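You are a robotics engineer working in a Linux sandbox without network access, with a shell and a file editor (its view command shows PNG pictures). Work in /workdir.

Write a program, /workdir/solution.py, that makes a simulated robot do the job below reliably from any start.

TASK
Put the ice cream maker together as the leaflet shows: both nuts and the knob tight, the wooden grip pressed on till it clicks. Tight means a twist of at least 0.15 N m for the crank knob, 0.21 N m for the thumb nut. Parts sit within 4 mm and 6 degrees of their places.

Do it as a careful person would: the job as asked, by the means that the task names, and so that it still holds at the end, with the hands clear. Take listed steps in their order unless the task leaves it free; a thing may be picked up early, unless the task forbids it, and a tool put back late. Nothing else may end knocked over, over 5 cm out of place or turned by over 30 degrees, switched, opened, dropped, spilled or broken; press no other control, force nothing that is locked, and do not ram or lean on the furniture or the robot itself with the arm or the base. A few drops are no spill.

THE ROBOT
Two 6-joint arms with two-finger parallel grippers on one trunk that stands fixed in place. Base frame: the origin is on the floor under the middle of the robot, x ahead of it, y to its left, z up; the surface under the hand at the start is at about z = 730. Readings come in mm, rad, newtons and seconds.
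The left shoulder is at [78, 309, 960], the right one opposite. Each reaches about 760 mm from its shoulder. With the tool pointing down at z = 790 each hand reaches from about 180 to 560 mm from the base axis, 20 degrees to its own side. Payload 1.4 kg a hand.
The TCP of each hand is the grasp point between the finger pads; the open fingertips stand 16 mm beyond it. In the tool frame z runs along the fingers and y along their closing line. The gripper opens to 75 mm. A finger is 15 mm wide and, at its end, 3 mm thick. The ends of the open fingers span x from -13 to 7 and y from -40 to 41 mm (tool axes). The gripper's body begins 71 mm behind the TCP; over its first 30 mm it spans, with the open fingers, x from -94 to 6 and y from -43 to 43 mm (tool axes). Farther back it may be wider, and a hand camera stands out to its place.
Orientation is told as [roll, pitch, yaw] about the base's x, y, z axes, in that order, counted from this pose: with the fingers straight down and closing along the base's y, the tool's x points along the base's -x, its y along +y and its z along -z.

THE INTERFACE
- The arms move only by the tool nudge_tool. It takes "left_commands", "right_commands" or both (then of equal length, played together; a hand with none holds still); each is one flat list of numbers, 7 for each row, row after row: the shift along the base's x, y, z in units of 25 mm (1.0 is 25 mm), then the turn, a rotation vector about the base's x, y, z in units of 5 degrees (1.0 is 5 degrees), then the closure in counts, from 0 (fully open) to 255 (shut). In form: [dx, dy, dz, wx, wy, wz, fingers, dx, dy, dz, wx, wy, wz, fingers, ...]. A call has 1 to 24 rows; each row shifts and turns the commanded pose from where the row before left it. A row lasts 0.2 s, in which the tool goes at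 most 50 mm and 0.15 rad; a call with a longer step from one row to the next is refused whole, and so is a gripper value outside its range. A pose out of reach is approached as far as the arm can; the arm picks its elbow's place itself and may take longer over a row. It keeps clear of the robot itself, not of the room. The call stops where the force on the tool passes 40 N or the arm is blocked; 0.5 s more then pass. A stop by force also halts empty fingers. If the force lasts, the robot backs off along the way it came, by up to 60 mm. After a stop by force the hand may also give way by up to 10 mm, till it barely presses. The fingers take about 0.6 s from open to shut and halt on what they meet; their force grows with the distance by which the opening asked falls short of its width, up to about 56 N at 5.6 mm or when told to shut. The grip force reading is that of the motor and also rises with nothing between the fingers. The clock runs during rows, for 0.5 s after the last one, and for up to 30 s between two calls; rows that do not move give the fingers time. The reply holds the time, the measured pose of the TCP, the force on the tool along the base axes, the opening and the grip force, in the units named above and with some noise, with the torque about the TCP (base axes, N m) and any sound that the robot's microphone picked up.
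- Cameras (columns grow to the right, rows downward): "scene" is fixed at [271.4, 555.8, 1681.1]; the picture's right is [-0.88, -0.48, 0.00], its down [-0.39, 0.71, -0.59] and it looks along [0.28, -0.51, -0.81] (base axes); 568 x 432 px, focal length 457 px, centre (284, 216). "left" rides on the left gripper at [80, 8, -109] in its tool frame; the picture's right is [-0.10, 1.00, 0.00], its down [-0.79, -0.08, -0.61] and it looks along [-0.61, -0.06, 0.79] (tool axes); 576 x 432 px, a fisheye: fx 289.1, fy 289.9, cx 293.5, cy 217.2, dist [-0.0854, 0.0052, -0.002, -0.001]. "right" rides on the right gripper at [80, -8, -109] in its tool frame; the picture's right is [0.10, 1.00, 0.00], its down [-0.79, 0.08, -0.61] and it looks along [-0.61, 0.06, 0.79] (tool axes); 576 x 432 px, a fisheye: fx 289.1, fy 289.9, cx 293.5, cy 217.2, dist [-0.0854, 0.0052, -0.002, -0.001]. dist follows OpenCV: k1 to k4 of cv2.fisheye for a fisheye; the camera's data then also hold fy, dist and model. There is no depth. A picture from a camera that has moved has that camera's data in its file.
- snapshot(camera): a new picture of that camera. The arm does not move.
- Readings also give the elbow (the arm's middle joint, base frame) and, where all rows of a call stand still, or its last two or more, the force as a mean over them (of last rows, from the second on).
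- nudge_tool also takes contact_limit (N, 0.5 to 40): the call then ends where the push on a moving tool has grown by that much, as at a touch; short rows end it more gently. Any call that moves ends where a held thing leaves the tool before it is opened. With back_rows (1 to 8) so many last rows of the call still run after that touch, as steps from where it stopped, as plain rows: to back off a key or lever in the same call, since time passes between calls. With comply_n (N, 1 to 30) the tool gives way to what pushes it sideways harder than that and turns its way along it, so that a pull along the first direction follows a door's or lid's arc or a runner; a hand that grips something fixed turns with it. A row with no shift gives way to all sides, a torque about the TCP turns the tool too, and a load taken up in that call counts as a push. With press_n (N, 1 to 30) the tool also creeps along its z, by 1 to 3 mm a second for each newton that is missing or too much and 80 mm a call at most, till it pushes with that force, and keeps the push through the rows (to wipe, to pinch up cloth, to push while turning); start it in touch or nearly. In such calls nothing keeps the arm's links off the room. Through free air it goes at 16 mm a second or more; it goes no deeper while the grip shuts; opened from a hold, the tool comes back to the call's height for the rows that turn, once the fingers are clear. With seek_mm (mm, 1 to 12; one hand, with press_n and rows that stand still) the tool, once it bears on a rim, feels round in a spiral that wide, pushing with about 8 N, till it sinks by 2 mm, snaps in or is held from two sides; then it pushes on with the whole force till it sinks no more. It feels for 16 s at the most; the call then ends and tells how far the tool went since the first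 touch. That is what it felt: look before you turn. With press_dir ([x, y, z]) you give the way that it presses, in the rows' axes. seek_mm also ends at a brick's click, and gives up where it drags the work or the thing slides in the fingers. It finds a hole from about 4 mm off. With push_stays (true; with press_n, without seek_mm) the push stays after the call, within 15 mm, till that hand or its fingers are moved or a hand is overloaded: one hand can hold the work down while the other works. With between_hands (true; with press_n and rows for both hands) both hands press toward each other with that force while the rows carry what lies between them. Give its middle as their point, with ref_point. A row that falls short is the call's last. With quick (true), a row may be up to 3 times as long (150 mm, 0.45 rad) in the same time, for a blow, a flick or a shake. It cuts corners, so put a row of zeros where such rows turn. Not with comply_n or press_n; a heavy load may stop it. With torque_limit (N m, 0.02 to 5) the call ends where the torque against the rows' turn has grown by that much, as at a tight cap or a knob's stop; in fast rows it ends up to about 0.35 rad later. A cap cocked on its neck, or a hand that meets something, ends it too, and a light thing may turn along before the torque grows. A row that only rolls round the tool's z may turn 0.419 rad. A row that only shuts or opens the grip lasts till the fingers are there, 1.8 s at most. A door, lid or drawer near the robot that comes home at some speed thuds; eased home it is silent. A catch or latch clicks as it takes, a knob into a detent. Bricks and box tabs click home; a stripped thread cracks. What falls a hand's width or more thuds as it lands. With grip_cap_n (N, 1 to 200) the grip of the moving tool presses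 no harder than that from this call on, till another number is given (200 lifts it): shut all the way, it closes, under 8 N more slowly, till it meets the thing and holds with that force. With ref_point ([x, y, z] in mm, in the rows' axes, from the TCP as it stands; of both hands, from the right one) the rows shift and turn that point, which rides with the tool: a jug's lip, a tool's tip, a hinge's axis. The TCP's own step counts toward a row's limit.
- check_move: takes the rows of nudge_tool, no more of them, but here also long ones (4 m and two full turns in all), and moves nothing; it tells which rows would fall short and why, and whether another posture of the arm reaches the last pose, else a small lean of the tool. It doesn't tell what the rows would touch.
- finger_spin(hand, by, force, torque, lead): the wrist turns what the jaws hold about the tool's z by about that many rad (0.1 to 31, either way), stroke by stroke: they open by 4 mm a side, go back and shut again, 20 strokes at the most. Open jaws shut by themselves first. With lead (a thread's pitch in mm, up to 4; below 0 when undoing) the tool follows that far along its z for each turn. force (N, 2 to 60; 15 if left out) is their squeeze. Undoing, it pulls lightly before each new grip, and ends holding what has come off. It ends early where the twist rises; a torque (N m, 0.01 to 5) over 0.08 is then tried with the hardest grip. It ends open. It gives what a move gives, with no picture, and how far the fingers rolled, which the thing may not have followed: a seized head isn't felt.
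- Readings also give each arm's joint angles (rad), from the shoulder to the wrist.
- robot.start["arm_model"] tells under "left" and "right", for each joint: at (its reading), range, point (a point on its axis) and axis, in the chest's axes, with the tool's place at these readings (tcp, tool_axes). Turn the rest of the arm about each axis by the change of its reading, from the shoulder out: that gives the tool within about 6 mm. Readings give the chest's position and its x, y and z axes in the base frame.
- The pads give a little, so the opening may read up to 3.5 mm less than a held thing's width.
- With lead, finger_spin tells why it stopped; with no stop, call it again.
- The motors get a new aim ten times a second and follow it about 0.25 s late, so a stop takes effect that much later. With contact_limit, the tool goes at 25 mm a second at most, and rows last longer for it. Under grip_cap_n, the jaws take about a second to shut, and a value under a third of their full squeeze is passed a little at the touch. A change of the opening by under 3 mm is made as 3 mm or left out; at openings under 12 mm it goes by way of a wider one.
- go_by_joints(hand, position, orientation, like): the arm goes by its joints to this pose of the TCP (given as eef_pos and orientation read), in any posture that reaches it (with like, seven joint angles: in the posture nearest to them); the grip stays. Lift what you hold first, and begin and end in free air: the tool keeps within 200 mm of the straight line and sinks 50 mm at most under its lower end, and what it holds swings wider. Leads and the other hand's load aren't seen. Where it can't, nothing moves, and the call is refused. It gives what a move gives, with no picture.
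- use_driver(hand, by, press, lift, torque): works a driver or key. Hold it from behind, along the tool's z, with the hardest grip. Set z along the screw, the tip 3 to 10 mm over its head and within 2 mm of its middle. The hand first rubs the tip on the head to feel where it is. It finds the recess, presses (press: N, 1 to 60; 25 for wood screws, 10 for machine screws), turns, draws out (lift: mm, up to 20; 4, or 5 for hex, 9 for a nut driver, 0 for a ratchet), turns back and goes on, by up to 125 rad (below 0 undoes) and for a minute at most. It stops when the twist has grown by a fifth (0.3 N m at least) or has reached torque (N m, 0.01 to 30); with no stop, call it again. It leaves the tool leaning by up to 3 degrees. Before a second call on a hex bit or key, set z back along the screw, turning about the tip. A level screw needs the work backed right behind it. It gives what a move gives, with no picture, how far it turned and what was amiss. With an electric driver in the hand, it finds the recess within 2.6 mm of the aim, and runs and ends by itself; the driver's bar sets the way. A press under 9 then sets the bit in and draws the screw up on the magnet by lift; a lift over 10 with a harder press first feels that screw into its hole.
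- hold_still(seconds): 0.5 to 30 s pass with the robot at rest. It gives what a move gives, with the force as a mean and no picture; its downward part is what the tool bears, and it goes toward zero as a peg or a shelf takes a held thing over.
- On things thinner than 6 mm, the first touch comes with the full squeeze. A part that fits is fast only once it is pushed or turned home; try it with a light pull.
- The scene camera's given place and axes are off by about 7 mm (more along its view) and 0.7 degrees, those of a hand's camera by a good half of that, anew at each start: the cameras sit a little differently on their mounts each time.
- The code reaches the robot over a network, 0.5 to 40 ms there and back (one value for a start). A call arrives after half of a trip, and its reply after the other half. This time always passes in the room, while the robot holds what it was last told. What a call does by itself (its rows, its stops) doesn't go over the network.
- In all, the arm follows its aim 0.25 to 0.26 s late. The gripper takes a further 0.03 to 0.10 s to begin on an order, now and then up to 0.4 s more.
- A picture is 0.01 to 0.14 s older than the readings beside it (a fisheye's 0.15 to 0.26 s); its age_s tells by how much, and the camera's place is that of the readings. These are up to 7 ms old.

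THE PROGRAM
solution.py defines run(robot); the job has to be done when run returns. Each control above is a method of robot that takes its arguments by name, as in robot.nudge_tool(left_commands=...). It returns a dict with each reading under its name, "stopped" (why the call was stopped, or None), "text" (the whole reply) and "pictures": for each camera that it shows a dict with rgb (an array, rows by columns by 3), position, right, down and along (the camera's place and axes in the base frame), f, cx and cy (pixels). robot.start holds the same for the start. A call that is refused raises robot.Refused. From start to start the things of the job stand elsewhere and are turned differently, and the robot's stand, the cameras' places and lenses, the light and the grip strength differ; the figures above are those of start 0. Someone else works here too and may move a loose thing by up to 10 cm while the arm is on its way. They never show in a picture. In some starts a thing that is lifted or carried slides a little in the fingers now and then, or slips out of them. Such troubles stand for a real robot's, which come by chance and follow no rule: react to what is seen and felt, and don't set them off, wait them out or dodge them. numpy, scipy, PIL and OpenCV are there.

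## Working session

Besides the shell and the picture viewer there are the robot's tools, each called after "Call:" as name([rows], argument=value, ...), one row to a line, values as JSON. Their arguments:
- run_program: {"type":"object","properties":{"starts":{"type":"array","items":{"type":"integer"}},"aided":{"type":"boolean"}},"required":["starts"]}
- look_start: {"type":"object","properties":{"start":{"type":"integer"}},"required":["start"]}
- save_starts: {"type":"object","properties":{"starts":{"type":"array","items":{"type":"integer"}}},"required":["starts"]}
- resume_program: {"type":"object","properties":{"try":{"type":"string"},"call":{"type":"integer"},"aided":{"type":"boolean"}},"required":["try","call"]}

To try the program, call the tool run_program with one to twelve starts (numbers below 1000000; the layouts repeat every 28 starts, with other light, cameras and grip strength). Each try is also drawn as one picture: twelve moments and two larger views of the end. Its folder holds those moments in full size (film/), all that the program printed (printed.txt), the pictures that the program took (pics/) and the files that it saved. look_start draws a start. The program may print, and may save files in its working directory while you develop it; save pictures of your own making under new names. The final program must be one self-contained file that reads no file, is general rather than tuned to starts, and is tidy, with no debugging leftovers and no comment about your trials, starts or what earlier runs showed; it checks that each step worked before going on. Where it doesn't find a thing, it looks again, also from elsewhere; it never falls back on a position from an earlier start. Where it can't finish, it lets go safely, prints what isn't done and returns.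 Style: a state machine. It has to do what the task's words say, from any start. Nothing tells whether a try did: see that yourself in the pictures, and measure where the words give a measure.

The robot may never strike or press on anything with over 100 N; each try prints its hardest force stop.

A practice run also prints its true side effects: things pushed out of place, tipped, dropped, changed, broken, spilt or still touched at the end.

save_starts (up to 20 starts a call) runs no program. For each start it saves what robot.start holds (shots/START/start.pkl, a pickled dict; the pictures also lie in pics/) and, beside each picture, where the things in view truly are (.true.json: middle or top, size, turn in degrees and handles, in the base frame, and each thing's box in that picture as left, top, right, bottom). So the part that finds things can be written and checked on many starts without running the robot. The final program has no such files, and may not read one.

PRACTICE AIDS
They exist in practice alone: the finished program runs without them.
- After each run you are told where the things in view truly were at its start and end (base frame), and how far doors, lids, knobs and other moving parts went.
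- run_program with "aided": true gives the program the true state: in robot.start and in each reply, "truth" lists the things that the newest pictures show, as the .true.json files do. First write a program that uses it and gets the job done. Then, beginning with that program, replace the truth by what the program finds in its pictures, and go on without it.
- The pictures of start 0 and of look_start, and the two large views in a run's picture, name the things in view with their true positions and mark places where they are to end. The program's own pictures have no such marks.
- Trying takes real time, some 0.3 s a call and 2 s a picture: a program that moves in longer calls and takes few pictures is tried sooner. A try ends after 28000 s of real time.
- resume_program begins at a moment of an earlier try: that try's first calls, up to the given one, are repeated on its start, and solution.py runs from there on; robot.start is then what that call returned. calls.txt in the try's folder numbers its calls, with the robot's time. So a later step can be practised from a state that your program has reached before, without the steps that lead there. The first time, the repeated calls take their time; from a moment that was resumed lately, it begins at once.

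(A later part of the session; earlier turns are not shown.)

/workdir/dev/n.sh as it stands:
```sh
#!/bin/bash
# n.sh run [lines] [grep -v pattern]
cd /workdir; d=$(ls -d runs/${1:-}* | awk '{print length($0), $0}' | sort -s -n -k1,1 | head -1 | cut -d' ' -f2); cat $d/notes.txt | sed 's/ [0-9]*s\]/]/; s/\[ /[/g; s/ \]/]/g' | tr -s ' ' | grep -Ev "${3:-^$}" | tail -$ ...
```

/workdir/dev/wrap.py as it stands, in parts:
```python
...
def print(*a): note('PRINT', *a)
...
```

Call:
run_program(starts=[0,1,10,25,6,22], aided=true)

```text
start 0: the program ran to its end; ended at 350 s after 278 calls; force stops 0; side effects: ice dasher is still touched; ice dasher does not stay where it was left; picture: runs/033_start0/film.png
truly, at the start (base frame, mm): wooden tub middle [705.0, 93.0, 830.0], turned -177.0 degrees; cream can middle [479.0, 166.0, 802.0], turned -29.0 degrees; dasher middle [763.0, 300.0, 842.0], turned 144.0 degrees; can lid middle [457.0, 338.0, 744.0], turned 45.0 degrees; top frame middle [622.0, -325.0, 744.0], turned -126.0 degrees; white bushing middle [374.0, 75.0, 734.0], turned -45.0 degrees; crank middle [443.0, -212.0, 748.0], turned -79.0 degrees; thumb nut middle [441.0, 50.0, 737.0], turned 52.0 degrees; thumb nut middle [503.0, -407.0, 737.0], turned 172.0 degrees; crank knob middle [339.0, -199.0, 739.0], turned -111.0 degrees; wooden grip middle [462.0, -54.0, 742.0], turned 128.0 degrees
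truly, at the end (base frame, mm): wooden tub middle [392.0, 279.0, 831.0], turned -94.0 degrees; cream can middle [391.0, 280.0, 814.0], turned -21.0 degrees; dasher middle [744.0, 297.0, 855.0], turned 137.0 degrees; can lid middle [585.0, 443.0, 744.0], turned 61.0 degrees; top frame middle [622.0, -325.0, 744.0], turned -126.0 degrees; crank middle [443.0, -212.0, 748.0], turned -79.0 degrees; thumb nut middle [441.0, 50.0, 737.0], turned 52.0 degrees; thumb nut middle [503.0, -407.0, 737.0], turned 172.0 degrees; crank knob middle [339.0, -199.0, 739.0], turned -111.0 degrees; wooden grip middle [462.0, -54.0, 742.0], turned 128.0 degrees; radio volume knob middle [1120.0, 141.0, 936.0], turned to 0.0 degrees (shut 0.0, open 270.0); radio middle [1162.0, 202.0, 976.0], turned -80.0 degrees; radio tuning knob middle [1128.0, 95.0, 936.0], turned to 0.0 degrees (shut 0.0, open 270.0)
truly, parts that move: radio volume knob turns from 0 (shut) to 270 (open) degrees: 0 at the start, 0 to 0 on the way, 0 at the end; radio tuning knob turns from 0 (shut) to 270 (open) degrees: 0 at the start, 0 to 0 on the way, 0 at the end
calls 278 wall 366 cpu 30 fitted 1 Setback: the fingers have not closed on the tub. Setback: a pose is out of the left arm's reach. Setback: the dasher is not seen in the fingers. Setback: the dasher is not seen in the fingers. Setback: the dasher is not seen in the fingers.

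start 1: the program ran to its end; ended at 1482 s after 1022 calls; force stops 0; side effects: none; picture: runs/033_start1/film.png
truly, at the start (base frame, mm): wooden tub middle [386.0, 239.0, 830.0], turned -88.0 degrees; cream can middle [428.0, 446.0, 802.0], turned 165.0 degrees; dasher middle [706.0, 438.0, 842.0], turned -7.0 degrees; can lid middle [394.0, 655.0, 744.0], turned -6.0 degrees; top frame middle [541.0, -122.0, 744.0], turned 87.0 degrees; white bushing middle [368.0, -225.0, 734.0], turned -146.0 degrees; crank middle [403.0, -30.0, 748.0], turned 123.0 degrees; thumb nut middle [631.0, 299.0, 737.0], turned 93.0 degrees; thumb nut middle [330.0, -37.0, 737.0], turned -127.0 degrees; crank knob middle [331.0, -170.0, 739.0], turned -72.0 degrees; wooden grip middle [474.0, -43.0, 742.0], turned -89.0 degrees
truly, at the end (base frame, mm): wooden tub middle [407.0, 330.0, 820.0], turned -19.0 degrees; cream can middle [403.0, 316.0, 816.0], turned 165.0 degrees; can lid middle [425.0, 393.0, 822.0], turned -28.0 degrees; top frame middle [433.0, 421.0, 826.0], turned 161.0 degrees; white bushing middle [438.0, 439.0, 825.0], turned 31.0 degrees; crank middle [449.0, 464.0, 792.0], turned 6.0 degrees; thumb nut middle [355.0, 451.0, 757.0], turned -18.0 degrees; crank knob middle [447.0, 472.0, 828.0], turned 164.0 degrees; wooden grip middle [474.0, -43.0, 742.0], turned -89.0 degrees
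truly, parts that move: radio volume knob turns from 0 (shut) to 270 (open) degrees: 0 at the start, 0 to 0 on the way, 0 at the end; radio tuning knob turns from 0 (shut) to 270 (open) degrees: 0 at the start, 0 to 0 on the way, 0 at the end
calls 1022 wall 2372 cpu 58 fitted 8 Setback: the knob is not seen in its place. Setback: the knob is not seen in the fingers. Setback: the left arm was stopped: stopped in row 7 (left hand): the held thing left the tool; the commanded p lost knob [452. 344. 729.] true ([447.0, 472.0, 828.0], 86) Setback: no way is found to go on.

start 10: the program ran to its end; ended at 955 s after 701 calls; force stops 0; side effects: none; picture: runs/033_start10/film.png
truly, at the start (base frame, mm): wooden tub middle [547.0, 207.0, 830.0], turned -83.0 degrees; cream can middle [353.0, 247.0, 802.0], turned -122.0 degrees; dasher middle [494.0, 451.0, 842.0], turned -103.0 degrees; can lid middle [300.0, 462.0, 744.0], turned -176.0 degrees; top frame middle [417.0, -206.0, 744.0], turned -79.0 degrees; white bushing middle [281.0, 10.0, 734.0], turned -147.0 degrees; crank middle [359.0, 11.0, 748.0], turned -62.0 degrees; thumb nut middle [560.0, -7.0, 737.0], turned 140.0 degrees; thumb nut middle [505.0, -180.0, 737.0], turned 24.0 degrees; crank knob middle [275.0, -307.0, 739.0], turned 31.0 degrees; wooden grip middle [288.0, -119.0, 742.0], turned -24.0 degrees
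truly, at the end (base frame, mm): wooden tub middle [388.0, 153.0, 830.0], turned -59.0 degrees; cream can middle [387.0, 155.0, 814.0], turned -84.0 degrees; dasher middle [387.0, 155.0, 858.0], turned -81.0 degrees; can lid middle [386.0, 154.0, 893.0], turned -106.0 degrees; top frame middle [387.0, 154.0, 925.0], turned -59.0 degrees; thumb nut middle [560.0, -7.0, 737.0], turned 140.0 degrees; thumb nut middle [443.0, 61.0, 931.0], turned -35.0 degrees; crank knob middle [275.0, -307.0, 739.0], turned 31.0 degrees; wooden grip middle [288.0, -119.0, 742.0], turned -24.0 degrees; leaflet middle [717.0, -168.0, 863.0], turned -92.0 degrees
calls 701 wall 1508 cpu 58 fitted 4 Setback: the fingers have not closed on the thumb nut. Setback: the fingers have not closed on the thumb nut. Setback: the thumb nut is not seen in the fingers. Setback: the left arm was stopped: stopped in row 13 (left hand): the held thing left the tool; the commanded

start 25: the program ran to its end; ended at 853 s after 627 calls; force stops 1, the hardest at 49 N; side effects: ice nut2 is still touched; picture: runs/033_start25/film.png
truly, at the start (base frame, mm): wooden tub middle [539.0, 132.0, 830.0], turned -172.0 degrees; cream can middle [310.0, 383.0, 802.0], turned -51.0 degrees; dasher middle [487.0, 441.0, 842.0], turned -174.0 degrees; can lid middle [327.0, 81.0, 744.0], turned 178.0 degrees; top frame middle [514.0, -291.0, 744.0], turned -11.0 degrees; white bushing middle [519.0, -171.0, 734.0], turned -89.0 degrees; crank middle [432.0, -190.0, 748.0], turned 153.0 degrees; thumb nut middle [275.0, -42.0, 737.0], turned -43.0 degrees; thumb nut middle [387.0, -82.0, 737.0], turned -145.0 degrees; crank knob middle [333.0, -95.0, 739.0], turned 36.0 degrees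; wooden grip middle [307.0, -239.0, 742.0], turned -64.0 degrees
truly, at the end (base frame, mm): wooden tub middle [317.0, 138.0, 831.0], turned -114.0 degrees; cream can middle [317.0, 139.0, 814.0], turned -94.0 degrees; can lid middle [318.0, 139.0, 893.0], turned -123.0 degrees; top frame middle [318.0, 138.0, 925.0], turned 66.0 degrees; white bushing middle [519.0, -171.0, 734.0], turned -89.0 degrees; crank middle [432.0, -190.0, 748.0], turned 153.0 degrees; thumb nut middle [275.0, -42.0, 737.0], turned -43.0 degrees; thumb nut middle [273.0, 40.0, 935.0], turned 100.0 degrees; crank knob middle [333.0, -95.0, 739.0], turned 36.0 degrees; wooden grip middle [307.0, -239.0, 742.0], turned -64.0 degrees
calls 627 wall 1012 cpu 70 fitted 4 lost top frame [ 433. -334.  728.] true ([439.0, -318.0, 744.0], 0) Setback: the thumb nut has not taken the thread. Setback: the fingers have not closed on the thumb nut. Setback: the tub is not where it was. Setback: the left arm was stopped: stopped in row 10 (left hand): the force on the tool passed its limit at 49

start 6: the program ran to its end; ended at 1544 s after 1064 calls; force stops 1, the hardest at 40 N; side effects: none; picture: runs/033_start6/film.png
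truly, at the start (base frame, mm): wooden tub middle [531.0, 171.0, 830.0], turned 89.0 degrees; cream can middle [347.0, 187.0, 802.0], turned -61.0 degrees; dasher middle [419.0, 382.0, 842.0], turned 6.0 degrees; can lid middle [349.0, 594.0, 744.0], turned 87.0 degrees; top frame middle [465.0, -81.0, 744.0], turned 163.0 degrees; white bushing middle [422.0, -246.0, 734.0], turned -169.0 degrees; crank middle [318.0, -209.0, 748.0], turned -85.0 degrees; thumb nut middle [433.0, -338.0, 737.0], turned 165.0 degrees; thumb nut middle [264.0, -28.0, 737.0], turned 123.0 degrees; crank knob middle [323.0, 78.0, 739.0], turned -39.0 degrees; wooden grip middle [491.0, -250.0, 742.0], turned 45.0 degrees
truly, at the end (base frame, mm): wooden tub middle [291.0, 254.0, 820.0], turned -45.0 degrees; cream can middle [281.0, 244.0, 817.0], turned 141.0 degrees; can lid middle [339.0, 298.0, 822.0], turned -43.0 degrees; top frame middle [360.0, 318.0, 826.0], turned 135.0 degrees; white bushing middle [376.0, 332.0, 826.0], turned -47.0 degrees; crank middle [397.0, 347.0, 793.0], turned -14.0 degrees; thumb nut middle [433.0, 248.0, 790.0], turned 135.0 degrees; thumb nut middle [291.0, 393.0, 863.0], turned 130.0 degrees; crank knob middle [400.0, 355.0, 829.0], turned 133.0 degrees; wooden grip middle [491.0, -250.0, 742.0], turned 45.0 degrees
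calls 1064 wall 2311 cpu 72 fitted 8 Setback: the knob is not seen in its place. Setback: the knob is not seen in the fingers. Setback: the left arm was stopped: stopped in row 1 (left hand): the held thing left the tool; the commanded p lost knob no true ([400.0, 355.0, 829.0], 86) Setback: the knob is not found.

start 22: the program ran to its end; ended at 1502 s after 1003 calls; force stops 0; side effects: none; picture: runs/033_start22/film.png
truly, at the start (base frame, mm): wooden tub middle [622.0, 118.0, 830.0], turned -5.0 degrees; cream can middle [591.0, 317.0, 802.0], turned 11.0 degrees; dasher middle [363.0, 148.0, 842.0], turned 100.0 degrees; can lid middle [466.0, 471.0, 744.0], turned 161.0 degrees; top frame middle [490.0, -326.0, 744.0], turned 81.0 degrees; white bushing middle [328.0, -226.0, 734.0], turned 138.0 degrees; crank middle [333.0, -6.0, 748.0], turned 165.0 degrees; thumb nut middle [405.0, -189.0, 737.0], turned -94.0 degrees; thumb nut middle [478.0, -150.0, 737.0], turned -126.0 degrees; crank knob middle [421.0, 21.0, 739.0], turned 85.0 degrees; wooden grip middle [502.0, -30.0, 742.0], turned 23.0 degrees
truly, at the end (base frame, mm): wooden tub middle [376.0, 195.0, 830.0], turned 78.0 degrees; cream can middle [375.0, 195.0, 814.0], turned 1.0 degrees; dasher middle [375.0, 195.0, 858.0], turned 109.0 degrees; can lid middle [374.0, 195.0, 893.0], turned 119.0 degrees; top frame middle [375.0, 195.0, 925.0], turned 78.0 degrees; white bushing middle [328.0, -226.0, 734.0], turned 138.0 degrees; crank middle [333.0, -6.0, 748.0], turned 165.0 degrees; thumb nut middle [399.0, 301.0, 928.0], turned 103.0 degrees; thumb nut middle [353.0, 90.0, 929.0], turned 77.0 degrees; crank knob middle [421.0, 21.0, 739.0], turned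 85.0 degrees; wooden grip middle [502.0, -30.0, 742.0], turned 23.0 degrees
calls 1003 wall 2100 cpu 83 fitted 5 Setback: the fingers have not closed on the thumb nut. Setback: the left arm was stopped: stopped in row 4 (left hand): the held thing left the tool; the commanded p Setback: the left arm was stopped: stopped in row 3 (left hand): the held thing left the tool; the commanded p lost thumb nut no true ([399.0, 301.0, 928.0], 0) ([353.0, 90.0, 929.0], 0) Setback: the thumb nut is not found.
```

```bash
cd /workdir; dev/n.sh 033_start22 400 | sed -n '/FETCH thumb nut left/,$p' | grep -v "see tub" | head -150 | cut -c1-150
```

```text
[539] FETCH thumb nut left lean 0 [341. -122.] -> [402. 312.]
[543] see thumb nut 0.75/109 [-1. -1.6 1.9] [-0. 0. 0.] 
[552] see thumb nut 0.69/117 [0.7 0.5 1.1] [0.8 -0.4 0.1] 
[553] INSERT
[558] see thumb nut 0.61/118 [-0.1 -0.1 0.1] [-0.1 0. -0.] 
[562] see thumb nut 0.57/118 [-0.1 -0.1 0.1] [-0.1 0. 0.] 
[565] lower from 13.8 to 7.3 (8.2) in 2 [0.3 0.7] [-0. 0. 0.2]
[565] SCREW
[567] roll -176 at -176 twist 93 Tz 0.02 [1.4 0.6 -0.3] w 26.80
[572] roll 60 at 60 twist -54 Tz -0.02 [-0.7 -0.4 0.] w 40.80
[575] roll 0 at 0 twist 69 Tz 0.05 [0.2 -0.3 -1.2] w 27.20
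[576] roll -60 at -60 twist 81 Tz 0.08 [1. 0.2 -0.9] w 27.20
[577] roll -120 at -120 twist 83 Tz 0.06 [0.4 1.2 -0.8] w 27.20
[578] roll -180 at -180 twist 122 Tz 0.05 [1. 0.4 -0.8] w 27.20
[582] roll 60 at 60 twist -61 Tz -0.02 [-0.5 1.5 -0.2] w 41.20
[585] roll 0 at 1 twist 97 Tz 0.04 [0.6 0.3 -0.7] w 27.20
[586] roll -60 at -60 twist 75 Tz 0.08 [0.1 0.6 -0.6] w 27.20
[587] roll -120 at -120 twist 105 Tz 0.08 [0.5 0.9 -0.4] w 27.20
[588] roll -180 at -180 twist 104 Tz 0.09 [0.7 0.2 -0.3] w 27.20
[592] roll 60 at 60 twist -45 Tz -0.06 [0.2 0.2 0.3] w 41.20
[595] roll 0 at 1 twist 107 Tz 0.04 [0.9 0.3 -0.4] w 27.20
[596] roll -60 at -60 twist 76 Tz 0.06 [0.4 0.4 -0.5] w 27.20
[597] roll -120 at -120 twist 114 Tz 0.02 [0.7 0.4 -0.1] w 27.20
[598] roll -180 at -180 twist 63 Tz 0.07 [0.4 1.2 -0.3] w 27.20
[602] roll 60 at 60 twist -16 Tz -0.03 [0.7 -0.6 0.1] w 41.20
[605] roll 0 at 1 twist 83 Tz 0.05 [-0.2 0.4 -0.9] w 27.20
[606] roll -60 at -60 twist 57 Tz 0.06 [-0.9 0.8 -0.5] w 27.20
[607] roll -120 at -120 twist 102 Tz 0.03 [0.1 1.5 -0.6] w 27.20
[608] roll -180 at -180 twist 102 Tz 0.05 [0.9 1. -0.7] w 27.20
[612] roll 60 at 60 twist -46 Tz -0.01 [0.6 0.5 1.1] w 41.20
[615] roll 0 at 1 twist 101 Tz 0.01 [-0.1 -0. 0.1] w 27.00
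[616] roll -60 at -60 twist 80 Tz 0.08 [-0.6 0.3 -0.1] w 27.00
[617] roll -120 at -120 twist 99 Tz 0.07 [0.5 0.6 0.3] w 27.00
[618] roll -180 at -180 twist 56 Tz 0.05 [1.7 1.5 -0.4] w 27.00
[622] roll 60 at 60 twist -82 Tz 0.02 [-0. 1.2 0.4] w 41.00
[625] roll 0 at 0 twist 61 Tz 0.05 [0.9 0.4 -0.7] w 27.00
[626] roll -60 at -60 twist 83 Tz 0.04 [0.4 0.4 -0.6] w 27.00
[627] roll -120 at -120 twist 48 Tz 0.03 [1. 0.4 -0.6] w 27.00
[628] roll -180 at -180 twist 82 Tz 0.04 [1.8 0.7 -0.5] w 27.00
[632] roll 60 at 60 twist -72 Tz -0.06 [-0.1 0.7 0.6] w 41.00
[635] roll 0 at 0 twist 49 Tz 0.05 [0.1 -0.6 -0.4] w 27.00
[636] roll -60 at -60 twist 82 Tz 0.04 [-0.7 0.4 -0.3] w 27.00
[637] roll -120 at -120 twist 141 Tz 0.01 [0.4 0.9 -0.2] w 27.00
[639] roll -124 at -123 twist 146 Tz 0.01 [0.4 0.9 -0.2] w 26.60
[640] roll -127 at -127 twist 115 Tz 0.05 [0.6 0.9 -0.3] w 26.80
[641] roll -131 at -130 twist 103 Tz 0.06 [0.6 1.1 -0.4] w 26.80
[642] roll -134 at -134 twist 60 Tz 0.04 [0.7 1.4 -0.2] w 26.80
[643] roll -137 at -137 twist 63 Tz 0.06 [1.3 1.3 -0.3] w 26.80
[644] roll -140 at -140 twist 65 Tz 0.06 [1. 1.3 -0.3] w 26.60
[645] roll -144 at -143 twist 111 Tz 0.04 [1.2 1.4 -0.2] w 26.80
[646] roll -147 at -146 twist 154 Tz 0.01 [1.3 1.4 -0.3] w 26.80
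[647] roll -150 at -149 twist 122 Tz 0.04 [1.6 1.5 -0.4] w 26.80
[648] roll -153 at -152 twist 143 Tz 0.07 [1.3 1.2 -0.3] w 26.80
[649] roll -156 at -156 twist 128 Tz 0.04 [1.6 0.6 -0.1] w 26.80
[650] roll -160 at -160 twist 37 Tz 0.07 [1.1 1.2 -0.5] w 26.80
[652] roll -180 at -180 twist 100 Tz 0.02 [2.4 1.9 -0.4] w 26.90
[656] roll 60 at 60 twist -21 Tz -0.03 [1.1 -0. 0.4] w 40.90
[659] roll 0 at 1 twist 75 Tz 0.01 [0.9 0.9 -0.2] w 27.00
[660] roll -60 at -60 twist 87 Tz 0.07 [0.9 0.4 -0.3] w 27.00
[661] roll -120 at -120 twist 86 Tz 0.02 [0.6 0.5 -0.1] w 27.00
[662] roll -180 at -180 twist 87 Tz 0.06 [1.8 -0.1 -0.6] w 27.00
[666] roll 60 at 60 twist -67 Tz -0.03 [0.2 1.7 -1.4] w 41.00
[669] roll 0 at 0 twist 67 Tz 0.05 [0.3 -1. -1.3] w 27.00
[670] roll -60 at -59 twist 151 Tz 0.21 [2.2 0.5 -0.9] w 26.40
[672] roll -63 at -61 twist 295 Tz 0.33 [2. 0.4 -0.6] w 26.00
[673] roll -66 at -63 twist 342 Tz 0.40 [1.7 0.3 -0.7] w 26.00
[674] roll -69 at -66 twist 383 Tz 0.47 [2.6 0.5 -0.8] w 26.00
[674] RELEASE
[680] see thumb nut 0.71/100 [-0.1 0.5 1.3] [-0.3 -0.5 0.] 
[681] PLAN
[681] truth thumb nut [108.2 -0.2 191.] yaw 26.00 tilt 0
[682] FETCH thumb nut right lean 0 [474. -145.] -> [340. -100.]
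[685] see thumb nut 0.67/102 [-5.2 2.3 0.2] [-0. -0. 0.] 
[693] see thumb nut 0.65/99 [0.2 0.2 0.3] [-0. -0.3 0.1] 
[694] PUT_DOWN
[697] see thumb nut 0.57/100 [0. 0. -0.] [0. -0.1 0.] 
[700] lower from 5.5 to 3.2 (-2.0) in 2 [1.1 -0.3] [-0.4 0.3 -0.2]
[706] see thumb nut 0.69/103 [0.6 -0.6 0.9] [0. -0. -0.] 
[707] PLAN
[708] FETCH thumb nut left lean 0 [342. -101.] -> [343. 104.]
[711] see thumb nut 0.66/109 [-1.3 -1.1 1.1] [-0. -0. 0.] 
[721] see thumb nut 0.65/106 [1.2 0.2 1.] [-0.4 -0.5 0.] 
[722] INSERT
[725] see thumb nut 0.47/105 0.51/106 [-0.8 -0.4 -0.7] [0.2 -0.4 -0.] 
[729] see thumb nut 0.51/105 0.55/105 [0.1 0. -0.1] [0.2 -0.5 -0.] 
[732] lower from 15.1 to 12.3 (8.2) in 2 [1.1 0.] [-0.6 -0.5 -0.3]
[735] see thumb nut 0.52/105 0.54/103 [0.1 0. 0.1] [0.4 -0.6 -0.] 
[740] lower from 14.6 to 11.6 (8.2) in 2 [0.5 -1.] [-0.4 -0.3 0.]
[743] see thumb nut 0.43/106 0.54/107 [0.2 0.3 -0.6] [2.2 -3.5 -0.1] 
[748] lower from 14.5 to 10.8 (8.2) in 2 [0.1 -1.1] [-0.1 -0. -0.1]
[751] see thumb nut 0.40/107 0.47/115 [0.1 0.1 0.] [0.2 -0.3 -0.] 
[755] lower from 14.0 to 10.0 (8.2) in 3 [1.8 -1.3] [-0.3 -0.6 -0.3]
[758] see thumb nut 0.51/108 0.51/104 [-0.1 -0.2 -0.3] [-0.1 0.2 -0.] 
[763] lower from 14.1 to 9.1 (8.2) in 3 [0.9 0.3] [-0. -0.3 -0.]
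[766] see thumb nut 0.53/107 0.54/103 [0. -0. -0.2] [-0. 0.1 -0.] 
[772] lower from 13.2 to 11.5 (8.2) in 2 [0.2 -0.4] [-0. -0.6 -0.3]
[775] see thumb nut 0.51/107 0.51/104 [0. 0. -0.1] [-0. 0.2 0.] 
[779] lower from 14.6 to 8.9 (8.2) in 3 [1.4 -0.1] [-0.1 -0.4 0.2]
[779] SCREW
[781] roll -189 at -188 twist 50 Tz 0.05 [1.7 1.2 0.] w 26.40
[786] roll 56 at 56 twist -26 Tz -0.04 [0.4 -0.1 -0.8] w 40.40
[789] roll -4 at -3 twist 106 Tz 0.00 [0.2 -0.8 -2.] w 26.40
[790] roll -64 at -63 twist 114 Tz 0.11 [1. -0.3 -1.6] w 26.40
[791] roll -124 at -124 twist 97 Tz 0.06 [0.7 -0.7 -1.] w 26.40
[792] roll -184 at -183 twist 152 Tz 0.11 [1.2 0.4 -1.1] w 26.50
[795] roll -124 at -125 twist -17 Tz -0.01 [-0.2 -0.3 -1.] w 40.60
[799] roll -127 at -127 twist 159 Tz 0.07 [0.4 -1.5 -0.7] w 26.20
[800] roll -131 at -130 twist 109 Tz 0.05 [0.6 -1.1 -0.7] w 26.20
[801] roll -134 at -134 twist 74 Tz 0.03 [0.9 -1.2 -0.7] w 26.20
[802] roll -138 at -137 twist 113 Tz 0.05 [0.3 -1.1 -0.9] w 26.20
[803] roll -141 at -141 twist 75 Tz 0.07 [0.7 -1.1 -0.7] w 26.20
[804] roll -145 at -144 twist 128 Tz 0.02 [0.7 -0.9 -0.8] w 26.20
[805] roll -148 at -147 twist 118 Tz 0.01 [0.6 -1.2 -0.9] w 26.20
[806] roll -151 at -151 twist 80 Tz 0.06 [0.8 -1. -0.8] w 26.20
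[807] roll -155 at -155 twist 66 Tz 0.02 [0.1 -1.1 -0.9] w 26.20
[808] roll -158 at -158 twist 96 Tz 0.04 [-0.4 -2. -0.7] w 26.20
[809] roll -162 at -162 twist 59 Tz 0.03 [0.8 -0.6 -1.] w 26.20
[810] roll -165 at -165 twist 92 Tz 0.06 [-0.1 -1.3 -0.8] w 26.20
[815] roll 56 at 56 twist -78 Tz -0.02 [0.1 2.7 -1.5] w 40.40
[818] roll -4 at -3 twist 106 Tz 0.06 [0.9 -0.7 -1.4] w 27.00
[819] roll -64 at -63 twist 103 Tz 0.01 [0.6 -0.4 -1.5] w 26.90
[820] roll -124 at -124 twist 120 Tz 0.05 [0.3 0.1 -1.1] w 26.90
[821] roll -184 at -184 twist 85 Tz 0.05 [0.9 -0.7 -1.] w 26.50
[825] roll 56 at 56 twist -63 Tz -0.03 [1.3 -0.5 0.1] w 40.60
[829] roll -4 at -3 twist 58 Tz 0.07 [0.7 -0.2 -1.2] w 26.60
[830] roll -64 at -64 twist 95 Tz 0.05 [0.3 -0.8 -1.3] w 26.50
[831] roll -124 at -124 twist 92 Tz 0.06 [-0.3 -1. -1.3] w 26.50
[832] roll -184 at -184 twist 134 Tz 0.08 [-1. -1.9 -1.1] w 26.50
[836] roll 56 at 56 twist -39 Tz -0.02 [0. -0.4 0.1] w 40.60
[839] roll -4 at -4 twist 79 Tz 0.03 [-0.4 -0.9 -0.5] w 26.60
[840] roll -64 at -64 twist 106 Tz 0.05 [-0.2 -0.4 -0.6] w 26.60
[841] roll -124 at -124 twist 105 Tz 0.03 [-0.2 -1.1 -0.4] w 26.60
[842] roll -184 at -184 twist 67 Tz 0.04 [0.9 0. -0.7] w 26.60
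[846] roll 56 at 56 twist -92 Tz 0.00 [0.7 0.8 -1.1] w 40.60
[849] roll -4 at -4 twist 74 Tz 0.04 [-0.4 -0.9 -1.6] w 26.60
[850] roll -64 at -64 twist 91 Tz 0.07 [-0.6 -0.1 -1.8] w 26.60
[851] roll -124 at -124 twist 126 Tz 0.06 [0. 0.1 -1.1] w 26.60
[852] roll -184 at -185 twist 74 Tz 0.09 [0.7 -1.3 -1.2] w 26.60
[856] roll 56 at 56 twist -70 Tz -0.05 [0.2 -0.2 -1.] w 40.70
[859] roll -4 at -3 twist 73 Tz 0.07 [1. -0.6 -1.5] w 26.60
[860] roll -64 at -64 twist 87 Tz 0.05 [0.9 -1.1 -1.5] w 26.60
[861] roll -124 at -124 twist 79 Tz 0.04 [1. -1.4 -1.] w 26.60
[862] roll -184 at -184 twist 83 Tz 0.11 [0.1 -0. -1.] w 26.60
[866] roll 56 at 56 twist -79 Tz 0.00 [0.1 -0.6 -2.6] w 40.60
[870] roll -4 at -4 twist 64 Tz 0.02 [1.6 -0.2 -1.] w 26.30
[871] roll -64 at -64 twist 54 Tz 0.06 [1.4 -1.6 -1.2] w 26.30
[872] roll -124 at -124 twist 90 Tz 0.04 [0. -2.5 -1.2] w 26.30
[873] roll -184 at -185 twist 35 Tz 0.05 [-0.7 -1.3 -1.3] w 26.30
[877] roll 56 at 56 twist -43 Tz -0.04 [-0.2 -1.4 -1.2] w 40.30
[881] roll -4 at -3 twist 116 Tz 0.03 [0.7 -0.1 -1.9] w 26.40
```

View /workdir/runs/033_start6/film.png

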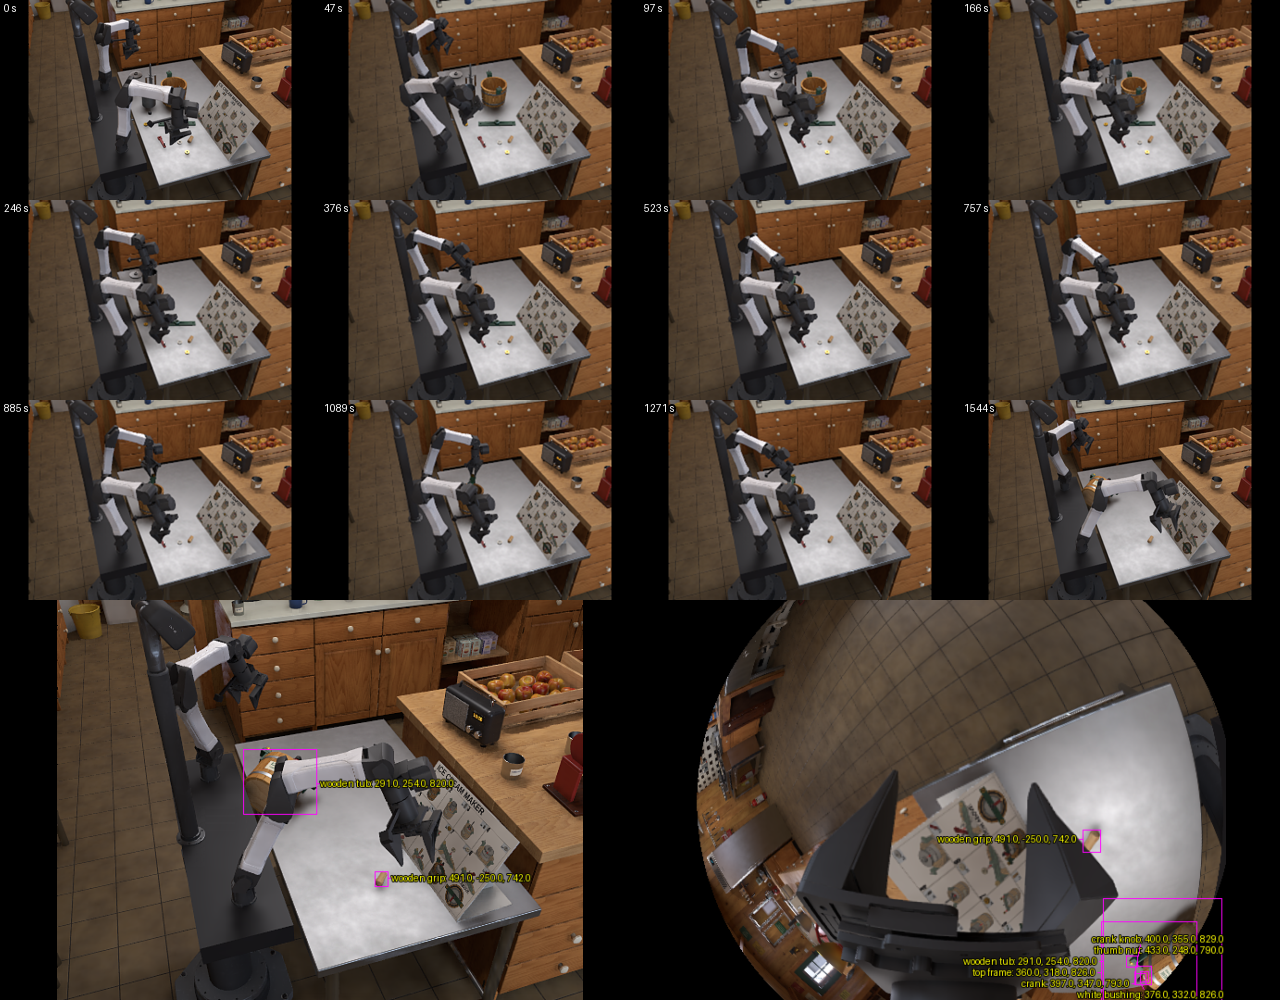

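```bash
cd /workdir && cat > dev/m.py <<'E'
"""m.py run [from call] [to call] [-r keep rolls] [-t keep tub sightings]: compact notes"""
import sys,re,glob
a=[x for x in sys.argv[1:] if not x.startswith('-')]; d=sorted(glob.glob(f'/workdir/runs/{a[0]}*'),key=len)[0]
lo=int(a[1]) if len(a)>1 else 0; hi=int(a[2]) if len(a)>2 else 1e9; rolls=[]
def flush():
    global rolls
    if len(rolls)>5 and '-r' not in sys.argv: print(rolls[0]); print(f'   ..{len(rolls)-4} rolls'); print(*rolls[-3:],sep='\n')
    elif rolls: print(*rolls,sep='\n')
    rolls=[]
for l in open(d+'/notes.txt'):
    m=re.match(r'\[(\d+) \d+s\](.*)',l)
    if not m: print(l.rstrip()[:200]); continue
    n=int(m[1]); t=re.sub(r'\s+',' ',m[2]).replace('[ ','[').replace(' ]',']').strip()
    t=re.sub(r'-?0\.(?=[ \]])','0',t).replace('the commanded pose is now the measured one','').replace('thumb nut','nut')
    if not lo<=n<=hi: continue
    if '-s' in sys.argv and t.startswith(('see','lower','roll','RELEASE','PLAN','INSERT','PUT_DOWN','SCREW','RECOVER')) and 'NONE' not in t: continue
    if t.startswith('see tub') and 'NONE' not in t and '-t' not in sys.argv: continue
    if t.startswith('roll'): rolls.append(f'{n} {t}'); continue
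    flush(); print(n,t[:170])
flush()
E
python3 dev/m.py 033_start6 700; echo; python3 dev/m.py 033_start22 880 1003
```

```text
700 roll -135 at -135 twist 113 Tz 0.07 [0 0 0.5] w 26.80
   ..69 rolls
824 roll -26 at -25 twist 146 Tz 0.08 [-1.6 0.8 -0.7] w 26.20
826 roll -44 at -42 twist 321 Tz 0.25 [-2.1 1.4 -0.4] w 26.40
828 roll -48 at -44 twist 378 Tz 0.35 [-1.5 1.3 -0.9] w 26.20
828 RELEASE
834 see nut 0.68/97 [-0.2 0.2 1.] [-0.1 -0.3 0]
835 PLAN
835 truth nut [108.2 0.9 191.] yaw -176.00 tilt 0
835 truth nut [-107.8 0.4 191.] yaw 116.00 tilt 0
835 FETCH bushing left lean 40 [414. -235.] -> [334. 151.]
838 see bushing 0.78/119 [-3.5 -4.6 3.1] [-0.1 -0.1 0]
847 see bushing 0.60/106 [0.5 -1.1 -0.1] [-0.1 0.1 0]
848 INSERT
852 see bushing 0.70/107 [-0.8 0.2 -0.8] [-0.1 -0.6 0]
852 see dasher 0.33/62 0.36/59 [-0.3 0 -0.4] [0.1 -0.3 -2.5] NONE
857 see bushing 0.71/108 [-0.3 0.1 0.2] [-0.1 -0.2 0]
857 see dasher 0.38/56 0.44/57 [-0.2 0.1 -0.4] [-0.1 -0.2 -0.2]
865 lower from 34.8 to -1.4 (0.0) in 6 [0.1 -0.1] [-0.2 -0.1 -0.1]
865 RELEASE
871 see bushing 0.75/95 [0.5 0.2 0.2] [-0.1 -0.1 0]
872 PLAN
872 truth white bushing [0.9 0.5 208.5] yaw -180.00 tilt 0
873 FETCH crank right lean 40 [313. -178.] -> [338. 142.]
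876 see crank 0.60/348 [1. -1.6 0.8] [-0.5 -0.2 0.1]
884 see crank 0.50/367 0.50/361 [0 0 0.1] [0.8 -0.1 -0.3]
885 INSERT
889 see crank 0.43/357 0.45/361 [1. 1.5 -0.7] [-0.3 0 -0.3]
889 see dasher 0.00/0 0.00/0 [0 0 0] [0 0 0] NONE
895 see crank 0.43/357 0.43/355 [0.2 0.4 -0.2] [0 0.1 0]
895 see dasher 0.00/0 0.00/0 [0 0 0] [0 0 0] NONE
903 lower from 27.2 to 1.9 (0.0) in 4 [-0.1 -1.9] [-0.3 -0.1 -0.1]
903 RELEASE
909 see crank 0.39/357 0.37/368 [1.6 0.7 -0.4] [1.9 -1. -0.8]
910 PLAN
910 truth crank [-36.3 2.2 214.] yaw -180.00 tilt 11
911 FETCH knob left lean 0 [280 359.] -> [342. 151.]
914 see knob 0.62/86 [-0.8 0.4 -0.3] [0 0.1 0]
924 see knob 0.65/89 [-0.1 -0.1 0.8] [-0.5 0.7 0]
925 INSERT
930 see crank 0.21/186 0.47/184 [0.2 -0.9 1.2] [7. -3.5 -4.8]
935 see knob 0.60/89 [-0.1 -0.1 0.2] [-0.1 -0.1 0]
935 see dasher 0.22/35 0.23/35 [-0.4 -0.6 -0.3] [0.6 -0.4 3.7] NONE
940 see knob 0.61/83 [0 0.1 0] [0 -0.1 0]
940 see dasher 0.00/0 0.00/0 [0 0 0] [0 0 0] NONE
944 lower from 14.7 to 7.7 (8.2) in 3 [1. -0.8] [-0.1 -0.2 0.1]
944 SCREW
945 roll -68 at -68 twist 184 Tz 0.02 [0 -1.1 -1.8] w 22.80
949 roll 56 at 56 twist 2 Tz -0.03 [-5.1 -0.9 3.4] w 36.90
955 roll -6 at -4 twist 372 Tz 0.27 [0.2 -3.8 0.3] w 23.60
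957 roll -10 at -7 twist 515 Tz 0.44 [-1.2 -3.5 0.5] w 23.20
957 RELEASE
966 see knob 0.48/87 0.54/88 [3.6 -1.6 4.9] [-0.3 0.1 0]
966 at release:2133 check_in_place:1847
966 PRINT Setback: the knob is not seen in its place.
967 RECOVER
972 PLAN
972 truth crank knob [0.5 -0.9 236.5] yaw -83.00 tilt 0
973 FETCH knob left lean 10 [343. 148.] -> [299. 319.]
976 see knob 0.57/86 [0.4 0.1 0] [0 0 0]
985 see knob 0.72/75 [-0.2 0.2 0.4] [-0.1 -0.4 0]
986 PUT_DOWN
990 see knob 0.13/56 0.17/65 [-2.2 4. -1.6] [-1. -0.9 -0.4] NONE
990 at put_down:2102 put_down:1790 see_in_hand:1642
990 PRINT Setback: the knob is not seen in the fingers.
991 RECOVER
992 at recover:2147 withdraw:1736 relax:970 send:929
992 PRINT Setback: the left arm was stopped: stopped in row 1 (left hand): the held thing left the tool; .
992 RECOVER
1002 PLAN
1002 SEARCH
1064 PRINT lost knob no true ([400.0, 355.0, 829.0], 86)
1064 at search:2068
1064 PRINT Setback: the knob is not found.

881 roll -4 at -3 twist 116 Tz 0.03 [0.7 -0.1 -1.9] w 26.40
   ..13 rolls
896 roll -163 at -163 twist 33 Tz 0.06 [-0.2 -1.2 -1.] w 26.00
898 roll -184 at -184 twist 41 Tz 0.02 [-0.2 -1.1 -1.] w 26.20
902 roll 56 at 56 twist -43 Tz -0.02 [1.6 -0.9 -1.2] w 40.20
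905 at screw:2121 run_down:1958 regrip:1950 close_on:1724
905 PRINT Setback: the fingers have not closed on the nut.
905 RECOVER
907 at recover:2147 withdraw:1750 let_go:1728 relax:970 send:929
907 PRINT Setback: the left arm was stopped: stopped in row 4 (left hand): the held thing left the tool; .
907 RECOVER
913 PLAN
913 truth nut [108.7 0.1 191.] yaw 25.00 tilt 0
913 truth nut [-106. 1.6 203.] yaw -150.00 tilt 0
913 FETCH nut left lean 0 [345. 103.] -> [345. 103.]
917 see nut 0.70/109 [-0.8 -0.6 2.9] [-0.1 0 0]
923 see nut 0.58/118 [0.6 1. -1.9] [-4.7 0.5 0.3]
924 INSERT
928 see nut 0.38/109 0.57/103 [0.5 0.1 -2.6] [-2.7 2. 0]
934 see nut 0.37/105 0.58/106 [-0.1 -0.6 -1.3] [-4.9 2.9 0]
936 at insert:2111 insert:1832 settle:975 glide:961 send:929
936 PRINT Setback: the left arm was stopped: stopped in row 3 (left hand): the held thing left the tool; .
936 RECOVER
942 PLAN
942 truth nut [116.6 -2.8 188.] yaw 26.00 tilt 6
942 truth nut [-98. -2.1 209.] yaw -1.00 tilt 6
942 SEARCH
1003 PRINT lost nut no true ([399.0, 301.0, 928.0], 0) ([353.0, 90.0, 929.0], 0)
1003 at search:2068
1003 PRINT Setback: the nut is not found.
```

```bash
cd /workdir && python3 dev/m.py 033_start10 330 | sed -n '/FETCH nut left.*-> /,$p' | tail -62; echo; python3 dev/m.py 033_start25 480 | tail -48
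```

```text
636 FETCH nut left lean 0 [340 106.] -> [340 106.]
640 see nut 0.61/107 [-0.6 -2.1 3.6] [0 0 0]
648 see nut 0.60/114 [0.4 0.2 -0.3] [-6.1 0.6 0.3]
649 INSERT
653 see nut 0.51/114 0.56/111 [-0.3 -0.2 -0.7] [-0.2 0.9 0]
659 see nut 0.51/113 0.56/111 [-0.2 -0.1 -0.6] [-0.3 0.9 0]
665 lower from 13.1 to 5.6 (8.2) in 2 [0 -4.] [-0.6 0 -0.3]
665 SCREW
666 roll -36 at -36 twist 72 Tz 0.07 [-1.3 -4.2 -3.8] w 26.20
670 roll 72 at 71 twist -189 Tz -0.05 [1.2 3. -12.4] w 40.50
675 at screw:2121 run_down:1958 regrip:1950 close_on:1724
675 PRINT Setback: the fingers have not closed on the nut.
675 RECOVER
681 PLAN
681 truth nut [100.4 2.2 208.] yaw 62.00 tilt 4
681 FETCH nut left lean 0 [351. 99.] -> [393. 310]
684 see nut 0.18/112 0.55/104 [1.1 -17.1 -9.9] [0.3 0.1 0]
692 see nut 0.61/107 [-1. -3.1 -1.7] [-8.6 0.9 0.6]
693 INSERT
696 see nut 0.10/113 0.17/113 [0.3 -2. -1.4] [-5.3 3.8 -1.1] NONE
696 at insert:2111 insert:1829 sight:1823 see_in_hand:1642
696 PRINT Setback: the nut is not seen in the fingers.
697 RECOVER
700 PUT_DOWN
701 at put_down:2102 put_down:1789 travel:1689 swing:945 send:929
701 PRINT Setback: the left arm was stopped: stopped in row 13 (left hand): the held thing left the tool; .

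497 see nut 0.54/101 0.55/101 [0.8 0.7 -0.2] [-0.5 0.7 -0.1]
498 INSERT
501 see nut 0.48/102 0.49/104 [-0.1 0.1 0.2] [0.2 -0.2 0]
506 see nut 0.56/102 [0 0 0.1] [0.1 0.1 0]
513 lower from 14.2 to 6.7 (8.2) in 3 [0 0.3] [0.1 0.2 0]
513 SCREW
515 roll -176 at -176 twist 113 Tz 0.05 [-0.5 -1.3 0.4] w 26.50
516 at screw:2118
516 PRINT Setback: the nut has not taken the thread.
516 RECOVER
519 PUT_DOWN
524 see nut 0.58/104 [-0.2 -0.2 0.1] [1. -1.4 0]
530 lower from 2.5 to 1.3 (-2.0) in 2 [-0.7 1.1] [0.1 0.1 -0.2]
536 see nut 0.61/113 [1. -3.7 1.] [0 0 0]
537 PLAN
537 FETCH nut left lean 0 [389. -98.] -> [297. 76.]
540 see nut 0.63/112 [0.1 0.5 0] [0 0 0]
548 see nut 0.57/104 [0.6 0.4 -0.2] [-0.5 0.5 -0.3]
549 INSERT
552 see nut 0.49/104 0.49/103 [0 0.1 0.2] [0.2 -0.3 0]
558 see nut 0.56/110 [-1.2 -0.5 -0.8] [0 0 0]
565 lower from 13.8 to 10.0 (8.2) in 3 [0.1 0.7] [0.2 -0.1 0]
568 see nut 0.53/110 0.54/111 [-0.1 -0.1 0.1] [-0.1 0.1 0]
572 lower from 13.5 to 10.0 (8.2) in 3 [-0.1 -0.2] [0 0 0]
575 see nut 0.56/112 [-0.1 0 0.1] [0 -0.1 0]
581 lower from 14.2 to 10.0 (8.2) in 3 [0.2 -0.3] [0 -0.1 0]
584 see nut 0.51/110 0.53/108 [0 0 0] [-0.2 0.2 0]
588 lower from 14.6 to 7.4 (8.2) in 2 [-0.6 0.2] [0 0.2 0]
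588 SCREW
590 roll -193 at -192 twist 112 Tz 0.05 [-0.7 -1.1 -0.6] w 26.20
595 roll 48 at 50 twist 96 Tz -0.12 [24.6 4. 1.5] w 41.20
600 at screw:2121 run_down:1958 regrip:1950 close_on:1724
600 PRINT Setback: the fingers have not closed on the nut.
600 RECOVER
606 PLAN
606 truth nut [107.5 2.9 205.] yaw -58.00 tilt 1
606 FETCH nut left lean 0 [298. 74.] -> [298. 74.]
610 see nut 0.11/103 0.74/95 [-35.3 -1.6 9.9] [-0.6 0.5 0]
617 see nut 0.50/102 0.55/103 [-0.9 -1.6 -2.9] [-3.7 2.1 0.1]
618 INSERT
622 see nut 0.39/101 0.57/98 [0.1 -0.2 -2.1] [-2.5 3.2 0.1]
622 see tub 0.15/142 0.24/150 [1.2 -25.6 -6.] [-2.3 1.5 -1.9] NONE
622 at insert:2111 insert:1829 sight:1824 see_seat:1661 see_assembly:1655
622 PRINT Setback: the tub is not where it was.
623 RECOVER
626 PUT_DOWN
627 at put_down:2102 put_down:1789 travel:1689 swing:945 send:929
627 PRINT Setback: the left arm was stopped: stopped in row 10 (left hand): the force on the tool passed its limit at 49 N (the readings are from after the stop); .
```

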